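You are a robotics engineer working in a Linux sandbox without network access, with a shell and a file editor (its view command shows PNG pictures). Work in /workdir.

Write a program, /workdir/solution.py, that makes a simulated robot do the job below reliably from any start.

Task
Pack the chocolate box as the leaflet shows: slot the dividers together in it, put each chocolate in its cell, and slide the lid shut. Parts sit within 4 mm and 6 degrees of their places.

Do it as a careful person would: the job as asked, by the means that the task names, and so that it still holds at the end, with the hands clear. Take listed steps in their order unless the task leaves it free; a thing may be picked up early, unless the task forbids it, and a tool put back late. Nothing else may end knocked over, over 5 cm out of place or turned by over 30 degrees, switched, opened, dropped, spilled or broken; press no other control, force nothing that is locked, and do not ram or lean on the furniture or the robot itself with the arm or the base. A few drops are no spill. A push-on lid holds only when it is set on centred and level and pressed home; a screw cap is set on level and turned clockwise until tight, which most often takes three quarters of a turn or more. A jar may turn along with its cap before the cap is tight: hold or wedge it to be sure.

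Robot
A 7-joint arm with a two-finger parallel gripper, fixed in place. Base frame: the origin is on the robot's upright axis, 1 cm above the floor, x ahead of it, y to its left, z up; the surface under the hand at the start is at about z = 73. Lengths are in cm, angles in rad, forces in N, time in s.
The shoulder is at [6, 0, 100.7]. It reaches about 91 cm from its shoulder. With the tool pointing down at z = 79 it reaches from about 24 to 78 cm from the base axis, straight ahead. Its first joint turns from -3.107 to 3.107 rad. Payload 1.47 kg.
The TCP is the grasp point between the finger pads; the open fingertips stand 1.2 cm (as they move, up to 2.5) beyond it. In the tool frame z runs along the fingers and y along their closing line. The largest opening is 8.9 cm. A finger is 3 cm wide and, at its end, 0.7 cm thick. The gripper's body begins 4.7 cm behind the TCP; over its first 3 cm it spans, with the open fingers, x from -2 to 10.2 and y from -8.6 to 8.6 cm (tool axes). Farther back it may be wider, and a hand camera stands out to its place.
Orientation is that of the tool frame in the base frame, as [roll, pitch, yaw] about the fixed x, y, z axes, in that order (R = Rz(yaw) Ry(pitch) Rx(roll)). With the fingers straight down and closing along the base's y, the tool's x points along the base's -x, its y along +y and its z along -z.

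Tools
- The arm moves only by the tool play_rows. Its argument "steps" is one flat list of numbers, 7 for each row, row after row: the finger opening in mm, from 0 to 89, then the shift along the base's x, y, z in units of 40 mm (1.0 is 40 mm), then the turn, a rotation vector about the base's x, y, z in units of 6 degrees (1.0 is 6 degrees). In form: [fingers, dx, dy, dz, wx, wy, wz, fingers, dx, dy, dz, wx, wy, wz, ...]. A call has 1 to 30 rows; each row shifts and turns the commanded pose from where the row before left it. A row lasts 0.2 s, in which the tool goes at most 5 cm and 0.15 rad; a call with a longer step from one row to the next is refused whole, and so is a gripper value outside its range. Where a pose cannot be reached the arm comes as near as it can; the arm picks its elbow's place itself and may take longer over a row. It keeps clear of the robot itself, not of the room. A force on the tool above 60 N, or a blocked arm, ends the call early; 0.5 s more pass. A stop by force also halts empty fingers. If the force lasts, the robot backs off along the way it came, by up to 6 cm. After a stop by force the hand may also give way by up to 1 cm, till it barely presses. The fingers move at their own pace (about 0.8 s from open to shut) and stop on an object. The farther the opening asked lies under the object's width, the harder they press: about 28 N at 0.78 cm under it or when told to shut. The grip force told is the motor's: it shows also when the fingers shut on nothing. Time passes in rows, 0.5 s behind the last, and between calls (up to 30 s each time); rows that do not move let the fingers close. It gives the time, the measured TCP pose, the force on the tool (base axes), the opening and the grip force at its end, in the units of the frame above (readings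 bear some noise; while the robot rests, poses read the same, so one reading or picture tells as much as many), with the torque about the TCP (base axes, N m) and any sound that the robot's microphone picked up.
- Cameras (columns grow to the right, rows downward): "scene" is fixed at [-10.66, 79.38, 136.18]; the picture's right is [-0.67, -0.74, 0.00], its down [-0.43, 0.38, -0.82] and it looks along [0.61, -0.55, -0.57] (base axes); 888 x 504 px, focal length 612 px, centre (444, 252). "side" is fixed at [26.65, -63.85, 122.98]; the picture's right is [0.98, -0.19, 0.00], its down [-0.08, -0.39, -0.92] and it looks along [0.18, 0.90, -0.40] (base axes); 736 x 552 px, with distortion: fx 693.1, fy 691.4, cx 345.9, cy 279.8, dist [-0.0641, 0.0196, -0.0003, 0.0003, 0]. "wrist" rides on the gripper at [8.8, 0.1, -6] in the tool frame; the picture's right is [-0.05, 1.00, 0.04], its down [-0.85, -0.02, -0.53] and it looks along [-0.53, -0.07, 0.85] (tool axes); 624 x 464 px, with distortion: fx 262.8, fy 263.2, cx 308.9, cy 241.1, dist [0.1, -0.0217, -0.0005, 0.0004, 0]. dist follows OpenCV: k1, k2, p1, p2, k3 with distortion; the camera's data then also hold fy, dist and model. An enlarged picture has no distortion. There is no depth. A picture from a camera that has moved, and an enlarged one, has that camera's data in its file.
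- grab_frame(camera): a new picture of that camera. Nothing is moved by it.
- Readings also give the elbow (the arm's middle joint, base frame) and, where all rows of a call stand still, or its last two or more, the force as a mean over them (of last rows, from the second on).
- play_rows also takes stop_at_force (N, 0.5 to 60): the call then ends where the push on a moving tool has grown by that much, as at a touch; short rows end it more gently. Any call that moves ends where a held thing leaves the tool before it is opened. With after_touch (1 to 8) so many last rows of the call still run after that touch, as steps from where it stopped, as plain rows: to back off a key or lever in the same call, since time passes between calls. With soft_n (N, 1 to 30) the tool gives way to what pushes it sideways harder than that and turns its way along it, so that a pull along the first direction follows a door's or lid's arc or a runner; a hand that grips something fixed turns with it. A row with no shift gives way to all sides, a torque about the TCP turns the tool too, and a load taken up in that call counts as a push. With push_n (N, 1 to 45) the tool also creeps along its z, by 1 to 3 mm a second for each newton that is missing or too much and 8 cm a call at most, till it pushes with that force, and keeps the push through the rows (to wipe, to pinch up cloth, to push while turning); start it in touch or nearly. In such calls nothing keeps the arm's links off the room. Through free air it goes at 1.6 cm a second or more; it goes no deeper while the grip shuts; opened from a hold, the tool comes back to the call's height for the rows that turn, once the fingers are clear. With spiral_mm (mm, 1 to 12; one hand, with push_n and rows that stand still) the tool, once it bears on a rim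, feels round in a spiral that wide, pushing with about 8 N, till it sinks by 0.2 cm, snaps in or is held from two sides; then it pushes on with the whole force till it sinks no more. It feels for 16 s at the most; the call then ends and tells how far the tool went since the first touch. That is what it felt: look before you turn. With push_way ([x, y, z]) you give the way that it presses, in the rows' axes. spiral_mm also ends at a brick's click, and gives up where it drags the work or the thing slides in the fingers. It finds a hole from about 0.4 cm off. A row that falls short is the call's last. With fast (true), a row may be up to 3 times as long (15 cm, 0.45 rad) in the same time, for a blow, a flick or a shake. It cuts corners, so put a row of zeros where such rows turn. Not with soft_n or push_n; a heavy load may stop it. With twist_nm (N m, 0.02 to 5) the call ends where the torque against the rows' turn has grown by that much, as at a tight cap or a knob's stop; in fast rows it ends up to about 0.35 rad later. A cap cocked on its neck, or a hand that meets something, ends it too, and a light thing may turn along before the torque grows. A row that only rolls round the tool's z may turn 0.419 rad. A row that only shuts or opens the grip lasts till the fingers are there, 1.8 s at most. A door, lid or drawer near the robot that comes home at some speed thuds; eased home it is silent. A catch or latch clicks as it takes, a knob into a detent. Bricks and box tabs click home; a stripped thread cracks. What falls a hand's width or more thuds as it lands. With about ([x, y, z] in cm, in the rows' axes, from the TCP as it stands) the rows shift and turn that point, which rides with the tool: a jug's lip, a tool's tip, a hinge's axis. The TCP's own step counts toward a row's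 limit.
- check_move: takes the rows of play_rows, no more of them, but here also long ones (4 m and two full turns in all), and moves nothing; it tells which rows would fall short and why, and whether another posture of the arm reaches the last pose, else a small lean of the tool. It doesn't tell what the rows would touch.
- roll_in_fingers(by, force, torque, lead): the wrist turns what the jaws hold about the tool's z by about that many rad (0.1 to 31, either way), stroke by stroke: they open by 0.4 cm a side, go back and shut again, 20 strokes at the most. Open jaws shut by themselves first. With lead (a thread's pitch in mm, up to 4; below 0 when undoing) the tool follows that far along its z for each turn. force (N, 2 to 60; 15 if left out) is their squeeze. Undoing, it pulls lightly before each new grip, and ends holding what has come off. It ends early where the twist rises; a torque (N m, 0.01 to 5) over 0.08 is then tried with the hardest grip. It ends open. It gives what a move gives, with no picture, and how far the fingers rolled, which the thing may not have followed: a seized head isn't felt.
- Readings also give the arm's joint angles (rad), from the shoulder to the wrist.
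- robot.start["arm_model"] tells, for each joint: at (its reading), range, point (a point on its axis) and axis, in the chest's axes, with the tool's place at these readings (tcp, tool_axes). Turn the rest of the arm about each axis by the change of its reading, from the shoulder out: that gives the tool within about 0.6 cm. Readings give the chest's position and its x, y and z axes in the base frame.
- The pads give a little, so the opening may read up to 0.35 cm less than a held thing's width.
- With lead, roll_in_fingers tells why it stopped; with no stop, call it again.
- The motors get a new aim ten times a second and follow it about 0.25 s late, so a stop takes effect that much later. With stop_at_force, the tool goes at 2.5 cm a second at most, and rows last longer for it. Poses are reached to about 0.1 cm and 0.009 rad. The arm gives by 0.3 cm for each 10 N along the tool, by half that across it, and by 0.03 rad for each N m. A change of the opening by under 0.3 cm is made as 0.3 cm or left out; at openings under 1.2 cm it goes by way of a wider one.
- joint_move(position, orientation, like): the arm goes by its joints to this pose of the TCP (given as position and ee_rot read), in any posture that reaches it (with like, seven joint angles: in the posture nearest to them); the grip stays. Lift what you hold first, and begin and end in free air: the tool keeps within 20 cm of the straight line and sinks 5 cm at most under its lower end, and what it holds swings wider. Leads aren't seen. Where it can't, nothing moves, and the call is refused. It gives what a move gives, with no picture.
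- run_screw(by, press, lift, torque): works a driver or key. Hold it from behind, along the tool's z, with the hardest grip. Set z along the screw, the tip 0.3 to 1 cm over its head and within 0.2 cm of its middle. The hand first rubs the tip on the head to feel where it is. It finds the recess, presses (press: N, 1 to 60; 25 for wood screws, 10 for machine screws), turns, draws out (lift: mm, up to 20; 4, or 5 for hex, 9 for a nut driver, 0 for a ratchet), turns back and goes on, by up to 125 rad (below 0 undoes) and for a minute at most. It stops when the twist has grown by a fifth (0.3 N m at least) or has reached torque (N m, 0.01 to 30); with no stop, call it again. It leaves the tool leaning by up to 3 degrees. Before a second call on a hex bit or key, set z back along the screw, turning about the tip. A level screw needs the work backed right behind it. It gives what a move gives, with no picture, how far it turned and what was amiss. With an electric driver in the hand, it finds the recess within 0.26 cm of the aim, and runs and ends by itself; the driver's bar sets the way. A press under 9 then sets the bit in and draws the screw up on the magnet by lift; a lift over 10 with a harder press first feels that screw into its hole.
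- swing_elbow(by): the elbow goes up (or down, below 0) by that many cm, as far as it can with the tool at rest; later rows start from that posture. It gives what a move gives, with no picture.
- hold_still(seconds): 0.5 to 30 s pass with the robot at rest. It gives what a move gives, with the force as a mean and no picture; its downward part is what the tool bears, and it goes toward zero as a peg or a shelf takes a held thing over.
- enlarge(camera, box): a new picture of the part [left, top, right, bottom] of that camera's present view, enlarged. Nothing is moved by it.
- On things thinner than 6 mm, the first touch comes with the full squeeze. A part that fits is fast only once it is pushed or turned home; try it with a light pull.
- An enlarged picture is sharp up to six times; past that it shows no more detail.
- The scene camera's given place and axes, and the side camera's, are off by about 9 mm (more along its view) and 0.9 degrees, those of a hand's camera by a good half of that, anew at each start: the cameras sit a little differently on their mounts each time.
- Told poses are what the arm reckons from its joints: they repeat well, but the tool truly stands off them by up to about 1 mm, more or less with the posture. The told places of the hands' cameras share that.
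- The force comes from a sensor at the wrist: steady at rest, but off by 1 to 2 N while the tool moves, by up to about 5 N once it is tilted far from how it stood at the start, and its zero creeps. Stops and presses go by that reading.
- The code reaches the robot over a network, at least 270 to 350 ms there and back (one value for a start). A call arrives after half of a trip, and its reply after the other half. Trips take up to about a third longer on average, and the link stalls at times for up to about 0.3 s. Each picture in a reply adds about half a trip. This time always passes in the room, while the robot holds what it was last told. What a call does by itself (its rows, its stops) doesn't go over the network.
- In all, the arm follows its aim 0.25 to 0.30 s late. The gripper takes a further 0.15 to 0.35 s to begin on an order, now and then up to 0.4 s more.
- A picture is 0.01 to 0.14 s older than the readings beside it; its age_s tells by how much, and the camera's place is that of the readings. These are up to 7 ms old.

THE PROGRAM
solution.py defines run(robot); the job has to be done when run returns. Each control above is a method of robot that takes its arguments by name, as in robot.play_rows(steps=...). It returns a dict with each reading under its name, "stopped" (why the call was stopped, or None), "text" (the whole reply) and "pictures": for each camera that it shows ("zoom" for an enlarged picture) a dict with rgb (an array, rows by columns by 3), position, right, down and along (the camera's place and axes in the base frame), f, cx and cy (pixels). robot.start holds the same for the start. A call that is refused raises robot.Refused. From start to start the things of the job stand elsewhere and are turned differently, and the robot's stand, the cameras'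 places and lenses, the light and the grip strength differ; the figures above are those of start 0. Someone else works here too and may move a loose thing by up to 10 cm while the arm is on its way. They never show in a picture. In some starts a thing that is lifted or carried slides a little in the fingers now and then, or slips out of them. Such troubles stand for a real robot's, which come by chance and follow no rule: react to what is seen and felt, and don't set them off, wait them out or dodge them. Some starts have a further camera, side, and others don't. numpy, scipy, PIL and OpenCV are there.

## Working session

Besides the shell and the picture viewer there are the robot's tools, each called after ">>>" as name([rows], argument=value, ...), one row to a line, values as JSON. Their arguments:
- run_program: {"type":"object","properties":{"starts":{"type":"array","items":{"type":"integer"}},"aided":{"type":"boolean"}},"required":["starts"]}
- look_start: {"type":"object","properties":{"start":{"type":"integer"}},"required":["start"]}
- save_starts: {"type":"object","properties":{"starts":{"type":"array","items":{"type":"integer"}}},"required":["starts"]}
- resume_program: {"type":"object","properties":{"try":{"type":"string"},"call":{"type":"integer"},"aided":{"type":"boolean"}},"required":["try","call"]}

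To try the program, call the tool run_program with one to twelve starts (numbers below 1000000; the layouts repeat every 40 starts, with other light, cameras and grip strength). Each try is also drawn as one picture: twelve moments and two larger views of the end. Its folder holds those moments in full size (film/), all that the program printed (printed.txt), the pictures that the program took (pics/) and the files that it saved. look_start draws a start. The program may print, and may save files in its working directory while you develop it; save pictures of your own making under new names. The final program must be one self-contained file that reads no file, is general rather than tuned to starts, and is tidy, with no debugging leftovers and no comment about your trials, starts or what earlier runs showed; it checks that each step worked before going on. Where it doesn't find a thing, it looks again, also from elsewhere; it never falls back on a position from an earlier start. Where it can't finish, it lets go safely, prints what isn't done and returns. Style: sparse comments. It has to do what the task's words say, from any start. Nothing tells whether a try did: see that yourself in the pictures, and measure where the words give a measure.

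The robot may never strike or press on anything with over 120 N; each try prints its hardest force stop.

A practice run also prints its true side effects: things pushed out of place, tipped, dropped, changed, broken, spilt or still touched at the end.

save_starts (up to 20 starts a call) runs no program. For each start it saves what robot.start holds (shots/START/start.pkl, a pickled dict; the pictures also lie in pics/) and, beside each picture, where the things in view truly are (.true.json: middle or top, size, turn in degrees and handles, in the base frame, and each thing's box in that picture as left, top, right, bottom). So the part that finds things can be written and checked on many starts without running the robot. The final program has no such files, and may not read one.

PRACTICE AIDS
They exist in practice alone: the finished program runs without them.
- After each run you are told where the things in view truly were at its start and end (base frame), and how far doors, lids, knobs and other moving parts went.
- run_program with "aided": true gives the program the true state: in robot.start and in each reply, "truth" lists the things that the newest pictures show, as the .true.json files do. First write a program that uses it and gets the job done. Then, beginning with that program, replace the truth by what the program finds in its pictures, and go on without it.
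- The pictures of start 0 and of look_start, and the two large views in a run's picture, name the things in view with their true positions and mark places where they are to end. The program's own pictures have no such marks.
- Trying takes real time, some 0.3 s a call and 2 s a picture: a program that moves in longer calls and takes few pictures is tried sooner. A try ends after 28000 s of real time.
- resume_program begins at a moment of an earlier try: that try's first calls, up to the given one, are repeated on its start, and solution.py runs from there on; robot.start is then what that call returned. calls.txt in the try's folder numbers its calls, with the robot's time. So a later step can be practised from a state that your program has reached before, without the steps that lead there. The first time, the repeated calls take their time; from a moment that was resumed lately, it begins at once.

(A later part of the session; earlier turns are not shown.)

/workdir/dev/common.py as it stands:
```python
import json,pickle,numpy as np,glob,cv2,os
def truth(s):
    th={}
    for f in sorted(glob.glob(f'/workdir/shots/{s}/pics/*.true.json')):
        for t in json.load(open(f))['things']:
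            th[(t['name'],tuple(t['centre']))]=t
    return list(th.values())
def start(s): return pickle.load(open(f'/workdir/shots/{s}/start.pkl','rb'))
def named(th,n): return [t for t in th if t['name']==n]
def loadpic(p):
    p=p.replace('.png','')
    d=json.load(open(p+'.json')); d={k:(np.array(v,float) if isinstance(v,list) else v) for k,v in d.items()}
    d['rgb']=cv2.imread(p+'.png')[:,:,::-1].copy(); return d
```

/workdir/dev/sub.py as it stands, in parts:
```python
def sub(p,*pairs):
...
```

```bash
cd /workdir && cat src/k_steps.py | sed -n 420,800p
```

```text
            pushes = [(high + x * face.x, -unit(flat(face.z)), 5) for x in (0, 1 - self.half, self.half - 1)]
        else:
            pushes = [(high - side * self.half * face.x + y * flat(face.p - high), side * unit(flat(face.x)), far)
                      for side in (1, -1) for y in (0.3, 0, 1, 2)[:2 if on_block else 4]]
        for (spot, way, far), yaw in itertools.product(pushes, (90, -90, 0, 180)):
            passed = self.obstacles - np.arange(far + 1)[:, None, None] * way
            for lean, pose in grips(spot - 2.3 * way, 0, [heading(way) + yaw * DEG]):
                if lean < 1.1 and finger_room(pose, 0, passed).min() > 0:
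                    effort = self.arm.effort(pose, pose.moved(far * way), bench.above(pose, HOVER))
                    yield effort + 2 * lean + (yaw % 180 == 0) - self.room((far - 1.5) * way), (pose, far * way)


class DividerStock(Stock):
    """The dividers that are not yet in their slots."""

    def __init__(self, bench):
        super().__init__(bench)
        self.across, self.standing, self.fallen, self.block = None, [], [], NO_LOAD

    def spots(self):
        bench = self.bench
        yield from self.places()
        for views in bench.surveys():
            known = [(bench.box.p, 13)] + [(spot, 13) for spot in (lid_spot(bench, views), sweets_spot(bench, views))
                                           if spot is not None]
            yield from clutter(views, bench.box.p, bench.arm.table, known)[:2]

    def find(self, length):
        bench = self.bench
        bench.arm.asked = WIDE
        for spot in self.spots():
            if bench.arm.radius(spot) < 92 and self.look(spot, length):
                if spot is not self.lost:
                    self.spot = np.mean([pose.p for _, pose in self.standing + self.fallen], 0)
                self.across = self.standing[0][1].y if self.standing and not self.fallen else None
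                return
        raise Trouble("no such divider is to be seen")

    def look(self, spot, length):
        """Tells whether there is such a divider; fallen ones are looked for once anything is amiss."""
        bench, table = self.bench, self.bench.arm.table
        across = toward(bench.arm.bearing(spot) + 0.9) if self.across is None else self.across
        radius = 18 if spot is self.lost else 14
        views = bench.eyes.look_twice(spot, radius, across=across)
        if self.across is None:
            views.append(bench.eyes.look_from(ring(spot, radius), 27, 0.3 * np.cross(across, Z)))
        found = dividers_in(views, spot, 16, table, bench.scale, [length, SHORT, SHORT, SHORT])
        self.standing, self.fallen = [pair for pair in found if not bench.in_box(pair[1].p)], []
        if length not in dict(self.standing) or self.across is None and self.spot is not None:
            self.add_fallen(views, spot, 16)
        note('dividers', len(self.standing), [(n, f.p, f.y[2], f.x[2]) for n, f in self.fallen], level=2)
        return length in dict(self.standing + self.fallen)

    def add_fallen(self, views, spot, radius):
        bench = self.bench
        found = fallen_in(views, spot, radius, bench.arm.table, bench.scale)
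        self.fallen = [(length, face) for length, face in found if face.y[2] < 0.92]
        for length, face in self.fallen:
            self.standing = [(size, pose) for size, pose in self.standing
                             if (abs(face.inv()(pose.p)) > (length / 2, 1.9, 0.8)).any()]
            for view in views:
                view.hide(around(face, bench.scale * vec(length, DIVIDER_HIGH) / 2, 0.35, -0.1))
        wood = woodwork(views, spot, bench.arm.table)
        self.block = wood[~bench.in_box(wood)]

    def examine(self, length, face):
        """The fallen divider as views from right across it show it."""
        eyes = self.bench.eyes
        views = eyes.look_twice(face.p, 13, 22, unit(np.cross(Z, face.x)), 0.45)
        self.add_fallen(views + [eyes.look_from(ring(face.p, 13), 22)], face.p, 6)
        note('examined', [(n, f.p, f.y[2], f.x[2]) for n, f in self.fallen])
        return cheapest([(norm(pose.p - face.p), pose) for size, pose in self.fallen if size == length],
                        "the fallen divider cannot be made out")

    def obstacles(self, wanted):
        """Points on the box and on the other dividers."""
        outlines = [shape(length).at(pose, self.bench.scale)
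                    for shape, found in ((divider_top, self.standing), (divider_face, self.fallen))
                    for length, pose in found if pose is not wanted]
        return np.vstack([outline.points for outline in outlines] + [self.bench.box_points()])


def sweets_spot(bench, views, kind=None):
    """The middle of the chocolates that the overview shows outside the box."""
    height = bench.arm.table + PLATTER * bench.scale
    found = [pair for view in views
             for pair in chocolates_in([view], view.on_level([view.centre * (1, 0.8)], height)[0], 34, bench.scale)]
    spots = np.array([pose.p for sort, pose in found if sort in ((kind,) if kind else ("red", "gold"))
                      and not bench.in_box(pose.p, 1)]).reshape(-1, 3)
    if not len(spots):
        return None
    near = np.linalg.norm(spots[:, None] - spots, axis=2) < 18
    return spots[near[near.sum(1).argmax()]].mean(0)


def lid_spot(bench, views):
    height = bench.arm.table + 1.4
    lid, score = strongest(lid_in([view], view.on_level([view.centre * (1, 0.8)], height)[0], 34, bench.scale)
                           for view in views)
    return lid.p if score > 0.65 else None


class Platter(Stock):
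    """The chocolates that are not yet in the box."""

    def __init__(self, bench):
        super().__init__(bench)
        self.level, self.vacated = bench.arm.table + PLATTER * bench.scale, []

    def in_box(self, point):
        return self.bench.in_box(point, 0.3)

    def spots(self, kind):
        yield from self.places()
        for views in self.bench.surveys():
            spot = sweets_spot(self.bench, views, None if self.spot is None else kind)
            if spot is not None:
                yield spot
            looked = [] if spot is None else [spot]
            for view in views:
                middle = view.on_level([view.centre * (1, 0.8)], self.level)[0]
                for _, pose in tumbled_in([view], middle - 0.3 * Z, 34, self.bench.scale, self.in_box):
                    if all(norm(pose.p - other) > 11 for other in looked) and len(looked) < 5:
                        looked.append(pose.p)
                        yield pose.p

    def find(self, kind):
        """The chocolates at a place where one of this kind stands or any lies tipped over."""
        bench = self.bench
        bench.arm.asked = WIDE
        for spot in self.spots(kind):
            usual, spot = self.spot is None or spot is self.spot, flat(spot) + self.level * Z
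            views = bench.eyes.look_twice(spot, 17, 29)
            found = [(sort, Pose(flat(pose.p) + self.level * Z) if -0.35 < pose.p[2] - self.level else pose)
                     for sort, pose in chocolates_in(views, spot, 18, bench.scale, 0.8) if not self.in_box(pose.p)]
            note('sweets', len(found), level=2)
            tipped = [] if usual and kind in dict(found) else self.tipped(views, spot)
            if tipped:
                return tipped + [pair for pair in found if all(norm(pair[1](Z) - pose(Z)) > 2 for _, pose in tipped)]
            if kind in dict(found):
                if usual or len(found) > 1:
                    self.spot, self.lost = np.mean([pose.p for _, pose in found], 0), None
                return found
        raise Trouble(f"no {kind} chocolate is to be seen")

    def tipped(self, views, spot):
        bench = self.bench
        views = views + bench.eyes.look_twice(spot, 17, 29, toward(bench.arm.bearing(spot) + 0.6), 0.7)
        found = tumbled_in(views, spot - 0.2 * Z, 18, bench.scale, self.in_box)
        return [(kind, pose) for kind, pose in found
                if pose.z[2] < 0.9 and sum(view.shows(ring(pose(Z), 1.5)).all() for view in views) > 2]


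class Chocolate(Step):
    """Takes a chocolate gently and lets it into its cell from just above the dividers."""

    tries = 9

    def __init__(self, bench, platter, index):
        super().__init__(bench, platter)
        self.kind, self.cell = bench.kinds[index], self.scale * CELLS[index]
        self.name = f"Chocolate {index + 1} ({self.kind})"
        self.width, self.still_needed, self.released = 2.8 * self.scale, bench.kinds[index:].count(self.kind), False
        self.loose, self.fetches, self.doubted, self.astray, self.nudges = self.width + 0.35, 0, 0 * Z, None, 0
        along = np.arange(-9.5, 9.5, 0.12)
        walls = [lattice(along, (-4.6, 4.6, -5.1, 5.1), (3.3, 4, BOX_TOP)),
                 lattice((-9.05, -9.5), along, (3.3, 4, BOX_TOP)),
                 lattice((9.05, 9.5), along, (GROOVE,)),
                 lattice(along, (-0.15, 0.15), (3.3,)),
                 lattice(np.add.outer(SLOTS, (-0.15, 0.15)).ravel(), along, (3.3,)),
                 lattice(along[::4], along[::4], (2.9,))]
        walls = self.scale * np.vstack(walls) - self.cell
        self.walls = walls[np.linalg.norm(flat(walls), axis=1) < 3.8]

    def done(self):
        bench = self.bench
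        for distance in (18, 24, 30):
            view = bench.look_at_box(flat(self.cell) / 20, distance + 2 * (self.attempt - self.nudges))
            cell = bench.box(self.cell)
            if view.shows(ring(cell + 1.5 * Z, 1.8)).all():
                break
        pose, score = fit_chocolate([view], self.kind, self.scale, Pose(cell))
        kind = kind_at([view], pose, self.scale)
        there = score > 0.6 and kind == self.kind or score > 0.9 and kind is None and self.released
        note(self.name, score, there, (pose.p - cell) @ self.bench.box.R, level=2 if there and norm(pose.p - cell) < 0.25 else 1)
        self.astray = bench.box.inv()(pose.p) - self.cell if there else None
        return there and norm(self.astray) < 0.31 + 0.02 * self.nudges

    def act(self):
        if self.astray is not None:
            return self.centre()
        self.make_room()
        sweets = self.stock.find(self.kind)
        if sweets[0][1].z[2] < 0.9:
            return self.stand_up(*sweets[0], sweets)
        if self.released and [kind for kind, _ in sweets].count(self.kind) < self.still_needed:
            raise Trouble("the chocolate is not seen to sit right in its cell")
        self.insert(self.fetch(*self.choose(sweets)))

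    def surface(self, kind, pose):
        return pose(self.scale * np.vstack([ring(height * Z, radius) for radius, height in CUP + PROFILES[kind]]))

    def obstacles(self, wanted, sweets):
        others = [self.surface(kind, pose) for kind, pose in sweets if pose is not wanted]
        return np.vstack(others + [self.bench.box_points()])

    def stand_up(self, kind, part, sweets):
        """Leans the hand over with a tipped chocolate, and sets it down as near upright as it can."""
        bench, arm, leans = self.bench, self.arm, (-22, -12, 0, 25, 40, 50)
        middle, obstacles = part(1.3 * self.scale * Z), self.obstacles(part, sweets)
        places = [(0, spot + 1.6 * Z) for spot in self.stock.vacated] + [(12, middle + 0.3 * Z)]

        def holds(spot, lean):
            for yaw in heading(part.z) + np.arange(12) * 30 * DEG:
                pose = Pose(spot, pointing_down(yaw) @ turn(Y * lean * DEG))
                pose = pose @ Pose((lean / 100, 0, 0.45 - fingertip(self.width)))
                room = min(finger_room(pose, self.width + 0.6, obstacles), bench.hand_room(pose),
                           np.linalg.norm(obstacles - spot, axis=1).min() - 1.0)
                cost = arm.effort(pose.moved(0.5 * Z), bench.above(pose, CARRY)) + 0.1 * abs(arm.posture(pose)[2])
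                yield cost + 4 * max(0, 1.2 - room) if room > 0 else math.inf, pose

        goals = [min(((price + cost, pose, spot[2] - 1.4) for price, spot in places
                      for cost, pose in holds(spot, lean)), key=lambda goal: goal[0]) for lean in leans]
        options = [(cost + more + math.acos(0.999 * (goal @ pick.inv() @ part).z[2]) / DEG / 3, (pick, goal, floor))
                   for lean in leans for cost, pick in holds(middle, lean) for more, goal, floor in goals]
        pick, goal, floor = cheapest(options, "the tipped chocolate cannot be got at")
        note('stand up', kind, math.acos(part.z[2] * 0.999) / DEG, middle, pick.tilt / DEG, goal.tilt / DEG, goal.p, math.acos(0.999 * (goal @ pick.inv() @ part).z[2]) / DEG)
        width, self.stock.lost = min(self.width, np.ptp(self.surface(kind, part) @ pick.y)), middle
        bench.hover(pick, self.width + 0.6)
        bench.take(pick, width, width - 0.42, slack=0.45, short=0.7)
        goal = goal.moved((floor - self.surface(kind, goal @ arm.pose.inv() @ part)[:, 2].min()) * Z)
        arm.rise(CARRY, 1.0)
        arm.travel(bench.above(goal, CARRY), 2.5)
        arm.feel(goal, 4.5)
        bench.let_go(self.width + 0.6)
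        self.stock.lost = goal(2 * Z)

    def drops(self, grip, inward=0.0):
        """Tool poses that hold the chocolate as low in its cell as the fingers can go, with their costs."""
        falls, options = np.arange(0.4, 4.6, 0.04), []
        for yaw in np.arange(8) * 45 * DEG:
            turned = level(-inward * np.sign(flat(self.cell)), yaw - heading(grip.y)) @ grip
            room = finger_room(turned, self.loose, self.walls - falls[:, None, None] * Z)
            fall = falls[room < 0.07].max() + 0.1
            pose = self.bench.box @ turned.moved(self.cell + fall * Z)
            options.append((4 * fall + 15 * inward + self.arm.effort(pose, self.bench.above(pose, CARRY)), pose))
        return options

    def choose(self, sweets):
        """The chocolate and the grip; one near the fingers' edge lets them go down beside the box's walls."""
        holds, options = [], []
        height = max(0.9, GRIP_HEIGHTS[self.kind] - 0.15 * (self.fetches // 2))
        upright = grips(height * self.scale * Z, self.width, [0])
        for (lean, grip), offset in itertools.product(upright, (0, 0.95, -0.95, 1.05, -1.05)):
            grip = grip.moved(offset * grip.x)
            holds.append((1.5 * lean + 0.5 * abs(offset) + min(cost for cost, _ in self.drops(grip)), grip))
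        for kind, part in sweets:
            if kind != self.kind:
                continue
            obstacles = np.vstack([self.obstacles(part, sweets), ring(part.p, 3.2, 40)])
            for (cost, grip), yaw in itertools.product(holds, np.arange(24) * 15 * DEG):
                pose = part @ level(0 * Z, yaw) @ grip
                room = finger_room(pose, self.width + 0.8, obstacles)
                if room > 0.05:
                    cost += self.arm.effort(pose, self.bench.above(pose, HOVER)) + 4 * max(0, 0.7 - room)
                    options.append((cost + 0.1 * abs(self.arm.posture(pose)[2]), (part, part.inv() @ pose)))
        return cheapest(options, "no such chocolate can be gripped")

    def fetch(self, part, grip):
        bench = self.bench
        bench.hover(part @ grip, self.width + 0.8)
        view = self.eyes.look(ring(part(Z), 4))
        seen, score = fit_chocolate([view], self.kind, self.scale, part)
        note('hover', score, seen.p - part.p, grip.tilt / DEG, level=2)
        if score < 0.65:
            seen, refound, self.doubted = part, norm(part.p - self.doubted) < 0.4, part.p
            if not refound:
                self.stock.lost = part.p
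                raise Trouble("the chocolate is not seen where it was")
        self.fetches += 1
        bench.take(seen @ grip, self.width, self.width - 0.52)
        grip = seen.inv() @ self.arm.pose
        self.stock.vacated.append(seen.p)
        self.arm.rise(CARRY, 1.0)
        return grip.moved(-grip.y * (grip.p @ grip.y))

    def insert(self, grip):
        bench, arm = self.bench, self.arm
        place = bench.box.inv() @ cheapest(self.drops(grip) + self.drops(grip, 0.08), "the cell is out of reach")
        bench.carry_to_box(place)
        goal = bench.box @ place
        for ready in (bench.above(goal, BOX_TOP + 3.4), goal.moved(0.4 * Z)):
            if ready.p[2] > goal.p[2] and not arm.feel(ready, 4.5):
                arm.settle(ready, 0.06, 3)
        arm.feel(goal, 4.5, 0.3)
        note('drop', arm.pose.p - goal.p, arm.reply['stopped'], arm.reply['finger_force'], arm.reply['force'][2], (goal @ grip.inv()).p[2] - bench.box(self.cell)[2], (grip.inv().p)[0])
        self.released = True
        bench.let_go(self.loose)

    def centre(self):
        """Draws a chocolate that has bounced aside to the middle of its cell, lightly, under the shut fingertips."""
        bench, arm = self.bench, self.arm
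        stroke = -self.astray * min(1.1 + 0.4 * self.nudges, 2)
        top = self.scale * PROFILES[self.kind][-1][1] * Z - stroke / 2
        passed = self.walls[self.walls[:, 2] > 2.5] - vec(0, 1)[:, None, None] * stroke
        poses = [(3 * lean - 4 * finger_room(grip, 0, passed).min(), bench.box @ grip.moved(self.cell))
                 for lean, grip in grips(top, 0, np.arange(8) * 45 * DEG)]
        pose = cheapest([(cost + arm.effort(pose), pose) for cost, pose in poses], "the cell is out of reach")
        self.nudges += 1
        bench.hover(pose, 0)
        arm.line(pose.moved(1.2 * Z), 1.0)
        arm.settle(pose.moved(1.2 * Z), 0.06, 3)
        free = arm.weigh()
        for height in np.arange(0.25, -0.4, -0.1):
            arm.line(pose.moved(height * Z), 0.3)
            if arm.weigh() - free > 1.0:
                note('nudge', height, (arm.pose.p - pose.p)[2], arm.reply['force'][2] - free, pose.tilt / DEG)
                goal = arm.pose.moved(bench.box.R @ stroke)
                arm.play(arm.steps(arm.pose, goal, 0.15), push_n=2.5, push_way=[0, 0, -1])
                note('nudged', arm.pose.p - goal.p, arm.reply['force'], free)
                return


ENTRY = 1.3  # how deep the first stroke takes the lid's tip


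class Lid(Step):
    """Takes the lid by its handle, feeds it into the grooves and pushes it shut."""

    name, tries = "The lid", 8

    def __init__(self, bench, rest):
        super().__init__(bench)
        self.shut = Pose(self.scale * vec(BOX_WALL - BOX_HALF[0] + LID_HALF[0], 0, GROOVE + LID_THICK))
        self.mouth = (2 * BOX_HALF[0] - BOX_WALL) * self.scale
        self.handle = Pose(self.scale * flat(HANDLE))
        self.tips = lattice((-9,), (-4.5, 4.5))
        self.in_grooves, self.home, self.pushes, self.hidden = None, None, 0, False
        self.rest = rest

    def in_box(self, out, lift=0.0):
        """The lid's pose when it lacks this much of being shut."""
        return self.bench.box @ self.shut.moved(out * X + lift * Z)

    def done(self):
        self.arm.asked = WIDE
        beyond = 17 if self.in_grooves is None else max(12, self.in_grooves + 1)
        view, fits = self.bench.look_at_box(distance=30, beyond=beyond), []
        for out in np.arange(0, self.mouth - 3, 0.5):
            lid, score = fit_lid([view], self.scale, self.in_box(out), (0.4, 0.1, 0.05, 0, 0, 0.01), LID_ENDS)
            window = math.prod(support([(view, edge.at(lid, self.scale))], 0.25, 0.35) for edge in LID_WINDOW)
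            fits.append((lid, (0.9 + 0.1 * score) * window * has_handle([view], lid, self.scale)))
        lid, score = strongest(fits)
        out = self.in_box(0).inv()(lid.p)[0]
        self.in_grooves = out if score > 0.4 else None
        note('lid at', score, out)
        return score > 0.4 and out < 0.1 + 0.02 * self.pushes

    def act(self):
        if self.in_grooves is not None:
            return self.push(self.in_grooves)
        if self.home is None:
            self.home = self.bench.box.p
        lid = self.find()
        depth = self.depth(lid)
        if depth is None:
            with suppress(Trouble):
                PlaceBox(self.bench, self.home, LID_FRAME.at(lid, self.scale).points).run()
        elif depth > 4:
            return self.push(self.mouth - depth)
        options = self.options(lid)
        if all(math.isinf(cost) for cost, _ in options):
            return self.drag(lid)
        grip = self.fetch(lid, *cheapest(options, ""))
        if depth is None:
            return self.feed(grip)
        free = self.arm.weigh() - 0.4
        self.arm.play(self.arm.steps(self.arm.pose, self.in_box(self.mouth - depth, 0.1) @ grip, 0.5))
        self.bench.from_afar(10)
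        self.slide(grip, depth, free)
        self.let_go(grip)
```

```bash
cd /workdir && cat src/k_steps.py | sed -n 800,1079p; cat src/g_fallen.py
```

```text
        self.let_go(grip)

    def depth(self, lid):
        """How far the lid's tip already sticks in the grooves, if it does."""
        x, y, z = self.in_box(self.mouth).inv()(lid(-self.scale * LID_HALF[0] * X)) + self.scale * LID_HALF[0] * X
        return -x if x < -0.2 and abs(y) < 0.7 and abs(z) < 0.55 and lid.x @ self.bench.box.x > 0.97 else None

    def find(self):
        bench = self.bench
        self.arm.asked = WIDE
        for spot in itertools.chain(self.stock.places(), (lid_spot(bench, views) for views in bench.surveys())):
            if spot is not None:
                lid, score = self.look(spot)
                if score > 0.65 and norm(flat(lid.p - spot)) > 6:
                    lid, score = self.look(lid.p)
                if score > 0.65:
                    self.stock.spot = lid.p
                    return lid
        raise Trouble("the lid is not to be seen")

    def look(self, spot):
        views = self.eyes.look_twice(spot, 13)
        return strongest(lid_in(views, flat(spot) + (self.arm.table + height) * Z, 12, self.scale)
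                         for height in (1.2, 3.8))

    def width(self, grip):
        return 2 * self.scale * HANDLE_HALF[abs(grip.y).argmax()]

    def faces_away(self, grip):
        """Whether the wrist camera is on the side of the handle where there is no lid."""
        return grip.x[0] > 0.5

    def grips(self):
        """Grips across the handle and, at a price, on its ends."""
        tip = self.handle.p + 0.3 * Z
        for price, half, yaw in zip((0, 1.5), HANDLE_HALF, (math.pi / 2, 0)):
            for lean, grip in grips(tip, 2 * half * self.scale, (yaw, yaw + math.pi)):
                yield price + lean, grip.moved(1.15 * math.sin(grip.tilt) * Z)

    def options(self, lid):
        """Grips with their skews; only in the narrow grip does the lid turn to follow the pads."""
        options = []
        for (cost, grip), skew in itertools.product(self.grips(), range(-15, 16, 3)):
            cost += abs(skew) / 3.5 * self.width(grip) + 3 * self.faces_away(grip)
            grip = grip.moved((self.width(grip) / 2 + 0.7) * abs(skew) * DEG * Z)
            if abs(grip.y[1]) > 0.5:
                grip, skew = skewed(grip, skew), 0
            pose = skewed(lid @ grip, skew)
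            cost += self.arm.effort(pose, self.bench.above(pose, HOVER),
                                    self.in_box(self.mouth - 8) @ grip, self.in_box(self.mouth + 2.5) @ grip)
            options.append((cost if cost < 20 else math.inf, (grip, skew)))
        return options

    def drag(self, lid):
        """Draws a lid that lies out of reach nearer, no farther than a good grip needs."""
        shifts = -np.arange(12, 5, -2)[:, None] * toward(self.arm.bearing(lid.p))
        shift = min(shifts, key=lambda by: norm(by) + min(cost for cost, _ in self.options(lid.moved(by))))
        self.rest.remember(lid.p)
        self.bench.drag(lid(lattice((0, -2, -4, -6), (0, -2, 2))), shift)
        self.stock.spot = lid.p + shift

    def fetch(self, lid, grip, skew):
        bench, arm = self.bench, self.arm
        note('lid grip', self.width(grip), grip.tilt / DEG, skew, lid.tilt / DEG)
        bench.hover(skewed(lid @ grip, skew), self.width(grip) + 1.3)
        view = self.eyes.look()
        lid, score = fit(LID_FRAME, self.scale, lid, [view], (0.5, 0.5, 0.05, 0, 0, 0.04))
        note('hover', score, level=2)
        if score < 0.55 and support([(view, LID_HEAD.at(lid, self.scale))]) < 0.75:
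            raise Trouble("the lid is no longer where it was")
        bench.take(skewed(lid @ grip, skew), self.width(grip), slack=0.45 + abs(skew) / 40)
        return lid.inv() @ skewed(arm.pose, -skew)

    def locate(self, views, lid, slack, wide):
        """The lid's pose in the views; a wide search tries it drooping and rolled, the mildest first."""
        fits = [(lid, 0)]
        turns = lattice((0, -2, 2, -4, 4), np.arange(-9, 7.1, 0.75)) if wide else [0 * Z]
        for angles in sorted(turns, key=norm):
            if views and strongest(fits)[1] < 0.8:
                guess = lid @ self.handle.nudged(np.r_[0 * Z, angles * DEG]) @ self.handle.inv()
                pose, score = fit_lid(views, self.scale, guess, slack)
                fits.append((pose, score - 0.03 * (wrap(pose.yaw - guess.yaw) / slack[5]) ** 2))
        seen, score = strongest(fits)
        if views: note('lid in hand', len(views), len(fits), score, lid.inv()(seen(-9 * X)) + 9 * X, turn_of(lid.R.T @ seen.R), level=2)
        return (seen, True) if score > 0.6 else (lid, False)

    def in_hand(self, grip):
        """The grip as it is now: the wrist camera shows how the lid sits, the others where its tip hangs."""
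        close = [] if self.faces_away(grip) else [self.eyes.look()]
        lid, known = self.locate(close, self.arm.pose @ grip.inv(), (0.1, 0.5, 0.3, 0.08, 0.03, 0.03), True)
        afar = self.bench.from_afar(10)
        lid, seen = self.locate(afar, lid, (0.1, 0.1, 0.1, 0.008, 0.01 if known else 0.03, 0.007), not known)
        if not (known or seen) and (close or afar and not self.hidden):
            self.hidden = not close  # if the arm hides it again, touch alone has to do
            raise Trouble("the lid is not seen to sit right in the fingers")
        return lid.inv() @ self.arm.pose

    def feed(self, grip):
        """Brings the lid's tip into the grooves; where it misses them, the box gives way."""
        bench, arm = self.bench, self.arm
        arm.load = grip.inv()(around(Pose(), LID_HALF, 0))
        for lift in (0.12, 0.23, 0.02):
            self.approach(grip)
            grip = self.aim(grip, self.in_box(self.mouth + 0.5, lift))
            free = arm.weigh()
            stopped = arm.feel(arm.pose.moved(-(0.5 + ENTRY) * bench.box.x - 0.1 * Z), 6, 0.3)
            depth = ENTRY - bench.shoved()
            entered = not stopped and (bench.watching and depth > 0.85 or depth > 0.3 and self.held_down(free))
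            if entered and self.slide(grip, depth, free) > 3:
                return self.let_go(grip)
            note('!! lid blocked', lift, depth, entered)
            arm.line(self.in_box(self.mouth + 2.5, lift) @ grip, 0.6)
            if entered and self.held_down(free):
                return self.let_go(grip)
        raise Trouble("the lid does not enter the grooves")

    def approach(self, grip):
        """Looks at the box from over it, then brings the lid in front of its open end."""
        bench, arm = self.bench, self.arm
        arm.rise(CARRY + 2, 1.0)
        poses = [(0.1 * out, arm.raised(self.in_box(out) @ grip, CARRY + 5)) for out in (1, 5, 9, 13)]
        arm.travel(min(poses, key=lambda pair: pair[0] + arm.effort(pair[1]))[1], 2.5)
        if not bench.track_box(self.eyes.look(), enough=0.62 - 0.04 * self.attempt):
            raise Trouble("the box is no longer where it was")
        arm.travel(bench.above(self.in_box(self.mouth + 2.5) @ grip, CARRY + 2), 2.5)
        arm.line(self.in_box(self.mouth + 2.5, 0.5) @ grip, 1.0)

    def aim(self, grip, ready):
        """Lines the lid up by sight and by touch, and anew if it has slid in the fingers meanwhile."""
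        arm = self.arm
        grip = self.in_hand(grip)
        for _ in range(4):
            for _ in range(2):
                arm.settle(ready @ grip, 0.05, 18)
                grip = self.in_hand(grip)
                if abs((arm.pose @ grip.inv())(self.tips) - ready(self.tips)).max() < 0.15:
                    break
            seen, felt = grip, self.touched(grip)
            arm.settle(ready @ felt, 0.05, 18)
            grip = self.in_hand(seen)
            slid = (arm.pose @ grip.inv())(self.tips) - (arm.pose @ seen.inv())(self.tips)
            note('slid', slid[:, 2])
            if abs(slid[:, 2].mean()) < 0.15:
                return felt
        arm.settle(ready @ grip, 0.05, 18)
        return grip

    def touched(self, grip):
        """The grip with the tip's height set right by a touch on top of the rails."""
        arm, top, error = self.arm, (BOX_TOP - GROOVE) * self.scale, 0.0
        outside, inside = (self.in_box(self.mouth + out, top + 0.6) @ grip for out in (0.5, -1.3))
        arm.line(outside, 1.0)
        arm.line(inside, 1.0)
        free, height = arm.weigh(), 0.6
        for drop in np.arange(0.3, 1.4, 0.2):
            arm.line(inside.moved(-drop * Z))
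            bearing = arm.weigh() - free
            clear, height = height, ((arm.pose @ grip.inv())(-8 * X) - self.in_box(0, top).p)[2]
            note('tip', height, bearing)
            if bearing > 0.6:
                error = min(height + 0.045 * bearing, clear + 0.02)
                break
        arm.line(inside, 1.0)
        arm.line(outside, 1.0)
        note('tip error', error)
        return self.handle.nudged(vec(0, 0, 0, 0, error / 16.3, 0)) @ self.handle.inv() @ grip

    def held_down(self, free):
        """Tells whether the tip lies under the rails, by lifting it a little."""
        arm, pose = self.arm, self.arm.pose
        for lift in (0.25, 0.5, 0.75):
            arm.line(pose.moved(lift * Z))
            note('lifted', lift, arm.reply['force'][2] - free)
            if arm.weigh() - free < -0.7:
                arm.line(pose)
                return True
        return False

    def slide(self, grip, depth, free):
        """Slides the lid on until the grooves can bear it, and gives its depth; it must not lift the box."""
        bench, arm = self.bench, self.arm
        track, shoved, stuck = (bench.box.inv() @ arm.pose).moved(depth * X), 0.0, False
        way = ENTRY - depth
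        try:
            while depth + 1.2 * min(shoved, 2) < (7 if bench.watching else 9) and shoved < 3.5 and not stuck:
                wanted, least = (0.8, 0.25) if way > 0.5 else (0.15, -0.8)
                for _ in range(4):
                    bearing = arm.weigh() - free
                    error = bearing - wanted
                    if abs(error) > 0.55:
                        track = track.moved(np.clip(0.04 * error + math.copysign(0.045, error), -0.16, 0.16) * Z)
                    if bearing > least:
                        break
                    arm.line(bench.box @ track.moved(-depth * X))
                    note('lowered', bearing)
                note('bearing', bearing)
                stuck = arm.feel(bench.box @ track.moved(-(depth + 2.2) * X), 8, 0.45)
                way = bench.shoved()
                depth, shoved = track.p[0] - bench.box.inv()(arm.pose.p)[0], shoved + way
        except Trouble:
            self.let_go(grip)
            raise
        return depth

    def let_go(self, grip):
        self.stock.spot = (self.arm.pose @ grip.inv()).p
        self.bench.let_go(self.width(grip) + 1.3)

    def push(self, out):
        """Eases the lid home with the finger behind its handle.

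        Short rising strokes take the lid's weight off the grooves, so that the loose box stays put."""
        bench, arm = self.bench, self.arm
        grip = cheapest([(3 * cost + arm.effort(self.in_box(0) @ grip, self.in_box(out) @ grip), grip)
                         for cost, grip in self.grips() if abs(grip.y[0]) > 0.5], "the lid's handle is out of reach")
        arm.asked = self.width(grip) + 1.6
        arm.travel(bench.above(self.in_box(out) @ grip, CARRY))
        if arm.feel(self.in_box(out) @ grip):
            raise Trouble("the fingers met something on the way down")
        path, stroke = [arm.pose], ((1.35, 0.85), (0.95, 0.85), (1.05, 0))
        for start, (ahead, lift) in itertools.product(np.arange(out, 1.5, -0.65), stroke):
            corner = self.in_box(start - ahead, lift) @ grip
            path += arm.steps(path[-1], corner, 0.35) + [corner]
        arm.play(path[1:] + arm.steps(path[-1], self.in_box(-1.6, 0.4) @ grip, 0.35), stop_at_force=15)
        self.pushes += 1
        note('pushed', arm.reply['force'], arm.reply['stopped'])
        arm.line(arm.pose.moved(0.6 * bench.box.x))


class Rest(Step):
    """Slides the lid's rest back if it came along when the lid was drawn nearer."""

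    name, tries = "Putting the lid's rest back", 3

    def __init__(self, bench):
        super().__init__(bench)
        self.home = self.pose = None

    def look(self, spot):
        self.arm.asked = WIDE
        pose, score = rest_in(self.eyes.look_twice(spot, 17, 30), spot, self.arm.table)
        note('rest', score, pose.p)
        return pose if score > 0.5 else None

    def remember(self, spot):
        self.home = self.home or self.look(spot)

    def done(self):
        if self.home is None:
            return True
        self.pose = self.look(self.home.p - (4 + self.attempt) * toward(self.arm.bearing(self.home.p)))
        if self.pose is None:
            raise Trouble("the rest is not to be seen")
        return norm(self.pose.p - self.home.p) < 3.5

    def act(self):
        if self.pose:
            way = self.home.p - self.pose.p
            self.bench.drag(self.pose(lattice((0, -2, 2), (0,))), way - 1.5 * unit(way))


def run(robot):
    bench = Bench(robot)
    doing = "Looking over the table"
    try:
        bench.survey()
        bench.read_leaflet()
        bench.measure_box()
        stock, platter, rest = DividerStock(bench), Platter(bench), Rest(bench)
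        steps = [Divider(bench, stock, LONG, 0.0)] + [Divider(bench, stock, SHORT, x) for x in SLOTS]
        steps += [Chocolate(bench, platter, index) for index in range(len(CELLS))]
        steps += [Lid(bench, rest), rest]
        for step in steps:
            doing = step.name
            step.run()
        print("The box is packed and its lid is shut.")
    except Exception as trouble:
        print(f"Not done from this step on. {doing}: {trouble}.")
    with suppress(Trouble):
        bench.put_back()
# A face's frame lies in its middle, with z out of the divider and y towards the top edge.

def divider_face(length, width=DIVIDER_HIGH):
    x, y = length / 2, width / 2
    return Outline.of(mirrored([(vec(0.3 - x, y, 0), vec(x - 0.3, y, 0), -Y)], Y)
                      + 2 * mirrored([(vec(x, 0.3 - y, 0), vec(x, y - 0.3, 0), -X)], X))


def looks_like_face(views, face, length, scale):
    """Near 1 for evenly bright wood that stops at both ends and is dark at the notches."""
    def wood(points):
        return np.vstack([view.sample(view.wood, face(scale * points)) for view in views])

    def typical(values, rank=50):
        return float(np.nanpercentile(np.append(values, 0), rank))

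    def dip(spots):
        rows = wood(spots[:, None] + lattice(np.arange(-6, 7) / 10, (0,)))
        return typical(1 - rows[:, 4:9].min(1) / np.maximum(rows[:, [0, -1]].min(1), 20))

    notches = lattice(SLOTS, (0.4, 0.7, 1.0)) if length == LONG else lattice((0,), (-0.4, -0.7, -1.0))
    stations = [-length / 2 - 0.8, *np.linspace(0.6 - length / 2, length / 2 - 0.6, 4), length / 2 + 0.8]
    before, *inside, after = (typical(wood(lattice((x,), np.linspace(-1, 1, 5))), 78) for x in stations)
    bright = max(typical(wood(lattice(stations, np.linspace(-3, 3, 41))), 95), 20)
    lit = typical(wood(lattice(stations[1:-1], np.linspace(-1, 1, 5)))) / (0.3 + 0.5 * face.z[2])
    marks = ((dip(notches) - abs(dip(-notches))) / 0.12, min(min(inside) / 0.55, lit) / bright,
             0.8 + min(inside[0] - before, inside[-1] - after) / bright / 0.6,
             np.mean([view.shows(face.p) for view in views]))
    return np.prod(np.clip(marks, 0, 1) ** (1, 3, 1, 1))


def fallen_in(views, centre, radius, table, scale):
    """Pairs of length and face of the dividers that lie or lean within the radius."""
    plan, fits, found = Plan(centre, radius + 6, 0.3), [], []
    for length, roll in itertools.product((LONG, SHORT), (0, 0.6, 1.0)):
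        outline = divider_face(length, DIVIDER_HIGH * math.cos(roll))
        heights, yaws = table + np.arange(0.3, 5.2, 0.8), np.arange(0, 180, 50 / length) * DEG
        for guess in plan.search(views, outline, scale, heights, yaws, 8, 1.0):
            for angle, pitch in itertools.product({roll, -roll}, vec(0, -3.4, 3.4) / length):
                pose, score = fit(divider_face(length), scale, guess @ Pose(R=turn(Y * pitch) @ turn(X * angle)), views,
                                  (1, 1, 1, 0.4, 0.2, 0.1), (0.9, 0.7, 0.5, 0.4, 0.25, 0.15, 0.1))
                fits += [(score * looks_like_face(views, face, length, scale), length, face)
                         for face in (pose, pose.reversed())]
    for score, length, face in sorted(fits, key=lambda row: -row[0] - row[1] / 30):
        taken = any((abs(other.inv()(face.p)) < (max(size, length) / 2, 1.1, 2.2 if size == length else 0.7)).all()
                    for size, other in found)
        if score > 0.55 and not taken:
            found.append((length, face))
            if DEBUG: face.score = score
    return found
```

```bash
cd /workdir && ls runs | tail -30 && grep -n "Chocolate" runs/074_start116/notes.txt | head -40; cat dev/sub.py
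```

```text
070_start95
071_start97
072_start158
072_start159
072_start160
072_start161
072_start162
072_start163
072_start164
072_start165
072_start166
072_start167
072_start168
072_start169
073_start100
073_start106
073_start126
073_start166
074_start102
074_start103
074_start110
074_start111
074_start112
074_start113
074_start114
074_start115
074_start116
074_start117
074_start118
074_start119
69:#197 Chocolate 1 (red) 1.00 True [0.08 -0.013 0.000]
76:#220 Chocolate 2 (white) 1.00 True [0.02 -0.001 0.000]
81:#238 !! Chocolate 3 (gold): the part slipped out of the fingers.
84:#242 Chocolate 3 (gold) 0.93 True [-0.76 -0.13 0.000]
88:#261 Chocolate 3 (gold) 1.00 True [0.07 -0.016 0.000]
96:#287 Chocolate 4 (dark) 1.00 True [-0.09 -0.34 0.000]
100:#306 Chocolate 4 (dark) 1.00 True [-0.03 -0.03 0.000]
109:#338 Chocolate 5 (gold) 1.00 True [-0.08 0.019 0.000]
116:#359 Chocolate 6 (dark) 1.00 True [-0.21 0.16 0.000]
123:#379 Chocolate 7 (red) 0.61 True [0.25 0.11 0.000]
127:#390 !! Chocolate 8 (white): the part slipped out of the fingers.
130:#393 Chocolate 8 (white) 0.28 False [0.76 -0.62 0.000]
135:#408 !! Chocolate 8 (white): the fingers did not get hold of the part.
138:#412 Chocolate 8 (white) 0.20 False [0.76 -0.41 0.000]
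146:#439 Chocolate 8 (white) 0.50 False [-0.05 0.07 0.000]
194:#579 !! Chocolate 8 (white): no white chocolate is to be seen.
197:#581 Chocolate 8 (white) 0.54 False [-0.05 -0.015 0.000]
235:#673 !! Chocolate 8 (white): no white chocolate is to be seen.
241:#680 Chocolate 8 (white) 0.50 False [-0.018 -0.05 0.000]
279:#772 !! Chocolate 8 (white): no white chocolate is to be seen.
285:#779 Chocolate 8 (white) 0.64 True [-0.02 0.08 0.000]
def sub(p,*pairs):
    p='/workdir/'+p; s=open(p).read()
    for a,b in zip(pairs[::2],pairs[1::2]):
        if isinstance(a,tuple):
            i=s.index(a[0]); j=s.index(a[1],i+1) if a[1] else len(s); s=s[:i]+b+s[j:]
        else:
            assert s.count(a)==1,(s.count(a),a); s=s.replace(a,b)
    open(p,'w').write(s)
```

```bash
cd /workdir && cat runs/074_start111/printed.txt | cut -c1-220 | head -90; cat exp/seesaw.py; cat dev/mkresume.py
```

```text
9 troubles; Not done from this step on. Short divider 3: it did not work after several attempts.


def run(robot):
    bench = resumed(robot)
    stock = DividerStock(bench)
    stock.spot = vec(41.3, 49, 76.4)
    stock.lost = flat(bench.arm.pose.p) + (bench.arm.table + 1.5) * Z
    try:
        for x in SLOTS[:1]:
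            step = Divider(bench, stock, SHORT, x); step.run()
        print('ALL IN')
    except Trouble as t: print('FAILED', step.name, t)
    bench.put_back()
import sys,pickle,numpy as np
# usage: mkresume.py run:call ... -> exp/state.py
def plain(v):
    if isinstance(v,np.ndarray): return v.tolist()
    if isinstance(v,(list,tuple)): return [plain(u) for u in v]
    if isinstance(v,dict): return {k:plain(u) for k,u in v.items()}
    return float(v) if isinstance(v,np.floating) else str(v) if isinstance(v,np.str_) else v
st=pickle.load(open('/workdir/shots/0/start.pkl','rb')); S=[]
for a in sys.argv[1:]:
    run,call=a.split(':'); call=int(call); d='/workdir/runs/'+run
    K=pickle.load(open(d+'/looks.pkl','rb')); C=pickle.load(open(d+'/calls.pkl','rb'))
    k=[k for k in K if k['call']>call][0]
    S.append(plain(dict(at=C[call-1]['position'],**{n:k[n] for n in ('box','scale','table','kinds','fix','leaflet')})))
open('/workdir/exp/state.py','w').write('''

STATES = %r
def resumed(robot):
    S = min(STATES, key=lambda s: norm(np.subtract(s['at'], robot.start['position'])))
    pics = {n: robot.grab_frame(camera=n)['pictures'][n] for n in S['fix']}
    robot.start = dict(robot.start, pictures=pics, arm_model=dict(point=%r))
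    b = Bench(robot); b.box = Pose(*S['box']); b.scale = S['scale']; b.arm.table = S['table']; b.kinds = S['kinds']; b.station = b.box.p
    b.eyes.correction = {n: Pose(*p) for n, p in S['fix'].items()}; b.arm.leaflet = Pose(*S['leaflet'][0]), np.array(S['leaflet'][1])
    b.arm.asked = b.arm.opening
    return b
'''%(S,plain(st['arm_model']['point'])))
```

```bash
cd /workdir/dev && python - <<'E'
from sub import sub
sub('src/k_steps.py',
'''        there = score > 0.6 and kind == self.kind or score > 0.9 and kind is None and self.released
''','''        there = score > 0.6 and kind == self.kind or self.released and score > {self.kind: 0.42, None: 0.9}.get(kind, 1)
''')
E
cd ..; grep -n "" runs/074_start111/notes.txt | sed -n 45,140p | cut -c1-230
```

```text
45:#127 lower 1.40 [0.06 0.05 0.91] 0.30
46:#128 gap [-0.006 0.06 0.001] [-0.10 0.000 2.80]
47:#132 box 1.00 [-0.002 -0.03 -0.04]
48:#132 Short divider 2 1.00 0.02 0.008
49:#136 dividers 0 [[8.90 [13.28 57.38 75.81] -0.32 -0.07]]
50:#142 examined [[8.90 [13.30 57.41 75.61] -0.16 -0.019]]
51:#145 took 1.95 2.60 0.000 [0.06 0.05 0.81]
52:#145 !! Short divider 3: the fingers did not get hold of the part.
53:#145 at [13.35 57.48 77.57] 320.40 None
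54:#149 box 1.00 [0.018 0.017 0.009]
55:#149 Short divider 3 0.019 1.29 0.004
56:#155 dividers 0 [[8.90 [13.38 57.49 75.09] 0.46 0.06]]
57:#161 examined [[8.90 [13.29 57.51 75.59] -0.16 -0.015]]
58:#166 pushed [11.24 4.20 0.000] [11.31 4.16 0.05] None
59:#166 !! Short divider 3: the divider had to be moved clear.
60:#166 at [18.25 60.26 77.60] 392.70 None
61:#169 box 1.00 [-0.007 -0.010 -0.019]
62:#169 Short divider 3 0.019 1.27 0.004
63:#175 dividers 0 [[8.90 [15.01 57.66 75.18] 0.28 0.07]]
64:#182 examined [[8.90 [14.94 57.62 75.63] -0.15 0.012]]
65:#186 took 1.95 2.60 0.000 [-0.05 0.02 0.79]
66:#186 !! Short divider 3: the fingers did not get hold of the part.
67:#186 at [14.95 57.68 77.59] 460.80 None
68:#190 box 1.00 [0.001 -0.003 -0.005]
69:#190 Short divider 3 0.02 1.10 0.05
70:#197 dividers 0 [[8.90 [15.05 57.48 75.17] 0.57 0.08]]
71:#203 examined [[8.90 [14.97 57.61 75.62] -0.16 0.013]]
72:#207 pushed [11.19 4.32 -0.000] [11.28 4.26 -0.11] None
73:#207 !! Short divider 3: the divider had to be moved clear.
74:#207 at [19.92 60.39 77.56] 532.40 None
75:#210 box 1.00 [-0.02 -0.004 0.02]
76:#210 Short divider 3 0.02 1.29 0.003
77:#217 dividers 0 [[8.90 [15.99 57.65 75.22] 0.24 0.06]]
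78:#224 examined [[8.90 [15.93 57.62 75.59] -0.15 0.014]]
79:#228 took 1.95 2.60 0.000 [-0.03 0.004 0.81]
80:#228 !! Short divider 3: the fingers did not get hold of the part.
81:#228 at [15.95 57.66 77.57] 601.00 None
82:#232 box 1.00 [0.03 0.02 -0.018]
83:#232 Short divider 3 0.018 1.24 0.12
84:#238 dividers 0 [[8.90 [16.09 57.62 75.24] 0.54 0.06]]
85:#244 examined [[8.90 [15.97 57.76 75.58] -0.16 0.016]]
86:#248 pushed [11.20 4.32 -0.000] [11.18 4.34 0.06] None
87:#248 !! Short divider 3: the divider had to be moved clear.
88:#248 at [20.83 60.62 77.74] 670.40 None
89:#251 box 1.00 [-0.008 0.017 0.02]
90:#251 Short divider 3 0.02 1.09 0.05
91:#257 dividers 0 [[8.90 [16.29 57.65 75.21] 0.23 0.07]]
92:#264 examined [[8.90 [16.23 57.57 75.53] -0.14 0.001]]
93:#270 took 2.00 2.60 0.20 [-0.000 0.02 0.84]
94:#270 !! Short divider 3: the fingers did not get hold of the part.
95:#270 at [16.26 57.62 77.56] 739.00 None
96:#274 box 1.00 [-0.003 -0.06 -0.04]
97:#274 Short divider 3 0.02 0.78 0.003
98:#280 dividers 0 [[8.90 [16.30 57.65 75.13] 0.30 0.07]]
99:#287 examined [[8.90 [16.24 57.61 75.60] -0.15 0.018]]
100:#290 pushed [11.19 4.34 -0.000] [11.33 4.37 0.08] None
101:#290 !! Short divider 3: the divider had to be moved clear.
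102:#290 at [21.25 60.50 77.77] 807.50 None
103:#293 box 1.00 [-0.006 0.06 0.02]
104:#293 Short divider 3 0.03 0.78 0.003
105:#300 dividers 0 [[8.90 [16.45 57.56 75.19] 0.28 0.06]]
106:#307 examined [[8.90 [16.37 57.51 75.65] -0.17 0.009]]
107:#311 took 1.95 2.60 0.000 [-0.04 0.03 0.76]
108:#311 !! Short divider 3: the fingers did not get hold of the part.
109:#311 at [16.38 57.58 77.56] 874.30 None
110:#315 box 1.00 [0.005 -0.04 0.02]
111:#315 Short divider 3 0.02 1.11 0.05
112:#315 !! Not done from this step on. Short divider 3: it did not work after several attempts.
```

```bash
cd /workdir/dev && export OMP_NUM_THREADS=1 OPENBLAS_NUM_THREADS=1 && cat t_pics.py && sed -n 130,165p ../runs/074_start111/calls.txt | cut -c1-100 && ls ../runs/074_start111/pics | sed -n 80,130p | tr '\n' ' '; cat lib.py
```

```text
from lib import *
# pictures of a plain run by call number
d='/workdir/runs/'+sys.argv[1]; want=[int(c) for c in sys.argv[2].split(',')]
calls=[int(x.split()[0]) for x in open(d+'/calls.txt') if x.split()[3] in('enlarge','grab_frame')]
P=sorted(glob.glob(d+'/pics/*.png'),key=lambda p:int(os.path.basename(p).split('_')[0]))[-len(calls):]
w=int(sys.argv[3]) if len(sys.argv)>3 else 390
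sheet([draw(View(loadpic(p)),[],c,w) for c,p in zip(calls,P) if c in want],1570//w)
130 262.3 s play_rows
131 265.1 s play_rows
132 265.4 s enlarge
133 270.1 s play_rows
134 270.5 s enlarge
135 274.6 s play_rows
136 275.0 s enlarge
137 291.0 s play_rows
138 291.4 s enlarge
139 296.7 s play_rows
140 297.1 s enlarge
141 299.6 s play_rows
142 300.0 s enlarge
143 315.5 s play_rows
144 318.9 s play_rows
145 320.4 s play_rows
146 321.9 s play_rows
147 323.8 s play_rows
148 330.2 s play_rows
149 330.5 s enlarge
150 334.0 s play_rows
151 334.4 s enlarge
152 337.3 s play_rows
153 337.7 s enlarge
154 340.2 s play_rows
155 340.6 s enlarge
156 359.2 s play_rows
157 359.5 s enlarge
158 364.9 s play_rows
159 365.2 s enlarge
160 367.7 s play_rows
161 368.1 s enlarge
162 381.2 s play_rows
163 382.6 s play_rows
164 384.1 s play_rows
165 387.0 s play_rows
169_zoom.png 171_zoom.json 171_zoom.png 173_zoom.json 173_zoom.png 181_zoom.json 181_zoom.png 184_zoom.json 184_zoom.png 186_zoom.json 186_zoom.png 188_zoom.json 188_zoom.png 191_zoom.json 191_zoom.png 193_zoom.json 193_zoom.png 195_zoom.json 195_zoom.png 204_zoom.json 204_zoom.png 207_zoom.json 207_zoom.png 209_zoom.json 209_zoom.png 211_zoom.json 211_zoom.png 214_zoom.json 214_zoom.png 217_zoom.json 217_zoom.png 219_zoom.json 219_zoom.png 228_zoom.json 228_zoom.png 230_zoom.json 230_zoom.png 232_zoom.json 232_zoom.png 236_zoom.json 236_zoom.png 238_zoom.json 238_zoom.png 241_zoom.json 241_zoom.png 243_zoom.json 243_zoom.png 251_zoom.json 251_zoom.png 253_zoom.json 253_zoom.png import sys,glob,time
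for f in sorted(glob.glob('/workdir/src/[a-y]_*.py')): exec(compile(open(f).read(),f,'exec'))
from common import *
def sheet(ims,nc,out='/workdir/viz/m.png'):
    rows=[]
    for i in range(0,len(ims),nc):
        H=max(m.shape[0] for m in ims[i:i+nc]); rows.append(np.hstack([np.pad(m,((0,H-m.shape[0]+3),(0,3),(0,0))) for m in ims[i:i+nc]]))
    W=max(r.shape[1] for r in rows); cv2.imwrite(out,np.vstack([np.pad(r,((0,0),(0,W-r.shape[1]),(0,0))) for r in rows]))
def draw(v,pts=(),text='',w=480,crop=None):
    im=v.rgb[:,:,::-1].copy(); o=vec(0,0)
    if crop is not None:
        u=v.project(np.array(crop)); a=np.clip(u.min(0),0,v.size-9).astype(int); b=np.clip(u.max(0),a+8,v.size).astype(int); im=im[a[1]:b[1],a[0]:b[0]]; o=a
    k=w/max(im.shape[1],im.shape[0]); im=cv2.resize(im,None,fx=k,fy=k,interpolation=cv2.INTER_AREA if k<1 else cv2.INTER_CUBIC)
    for i,P in enumerate(pts):
        for u in (v.project(np.array(P).reshape(-1,3))-o+.5)*k-.5:
            if abs(u).max()<5000: cv2.circle(im,tuple(int(round(c*8)) for c in u),9,[(255,0,0),(0,0,255),(255,0,255),(255,255,0),(0,255,0)][i%5],-1,cv2.LINE_AA,3)
    cv2.putText(im,str(text),(3,14),0,.5,(0,0,255),1,cv2.LINE_AA); return im
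def ortho(v,pose,xr,yr,ppc,text=''):
    xs=np.arange(xr[0],xr[1],1/ppc); ys=np.arange(yr[1],yr[0],-1/ppc)
    im=np.nan_to_num(v.sample(v.rgb.astype(np.float32),pose(xs[None,:,None]*X+ys[:,None,None]*Y)))[:,:,::-1].astype(np.uint8).copy()
    cv2.putText(im,str(text),(3,14),0,.5,(0,0,255),1,cv2.LINE_AA); return im
def logs():
    for f in ['/workdir/runs/010_start1/log.pkl']+sorted(glob.glob('/workdir/runs/011_*/log.pkl'),key=lambda f:int(f.split('start')[1].split('/')[0])):
        s=int(f.split('start')[1].split('/')[0]); yield s,pickle.load(open(f,'rb'))
def views(log,tag,fix=Pose()): return [View(l['pic'],fix) for l in log if l['tag']==tag]
np.set_printoptions(suppress=True,linewidth=170,precision=3,legacy='1.25')
def cal(s):
    c=pickle.load(open('/workdir/dev/cal.pkl','rb'))[s]; return Pose(c[0],c[1]),Pose(c[2],c[3]),c[4]
class L: pass
def looks(pat,tag='',cam=None):
    for d in sorted(sum([glob.glob('/workdir/runs/%s*/looks.pkl'%p if 'start' not in p else '/workdir/runs/%s/looks.pkl'%p) for p in pat.split(',')],[])):
        d=d[:-10]; C=pickle.load(open(d+'/calls.pkl','rb')); K=pickle.load(open(d+'/looks.pkl','rb'))
        P=sorted([p for p in glob.glob(d+'/pics/*.png')],key=lambda p:int(os.path.basename(p).split('_')[0]))[-len(K):]
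        for k,p in zip(K,P):
            if all(any(t in x for x in k['tags']) for t in tag.split('+')) and cam in (None,k['cam']):
                l=L(); l.__dict__.update(k); l.run=d.split('/')[-1]; l.path=p
                l.view=View(loadpic(p)).placed(Pose(*k['pose'])); l.view.hidden=cv2.imdecode(k['hidden'],0)
                l.box=k['box'] and Pose(*k['box']); l.tool=Pose(*k['tool']); l.truth=C[k['call']-1].get('truth',[]); yield l
```

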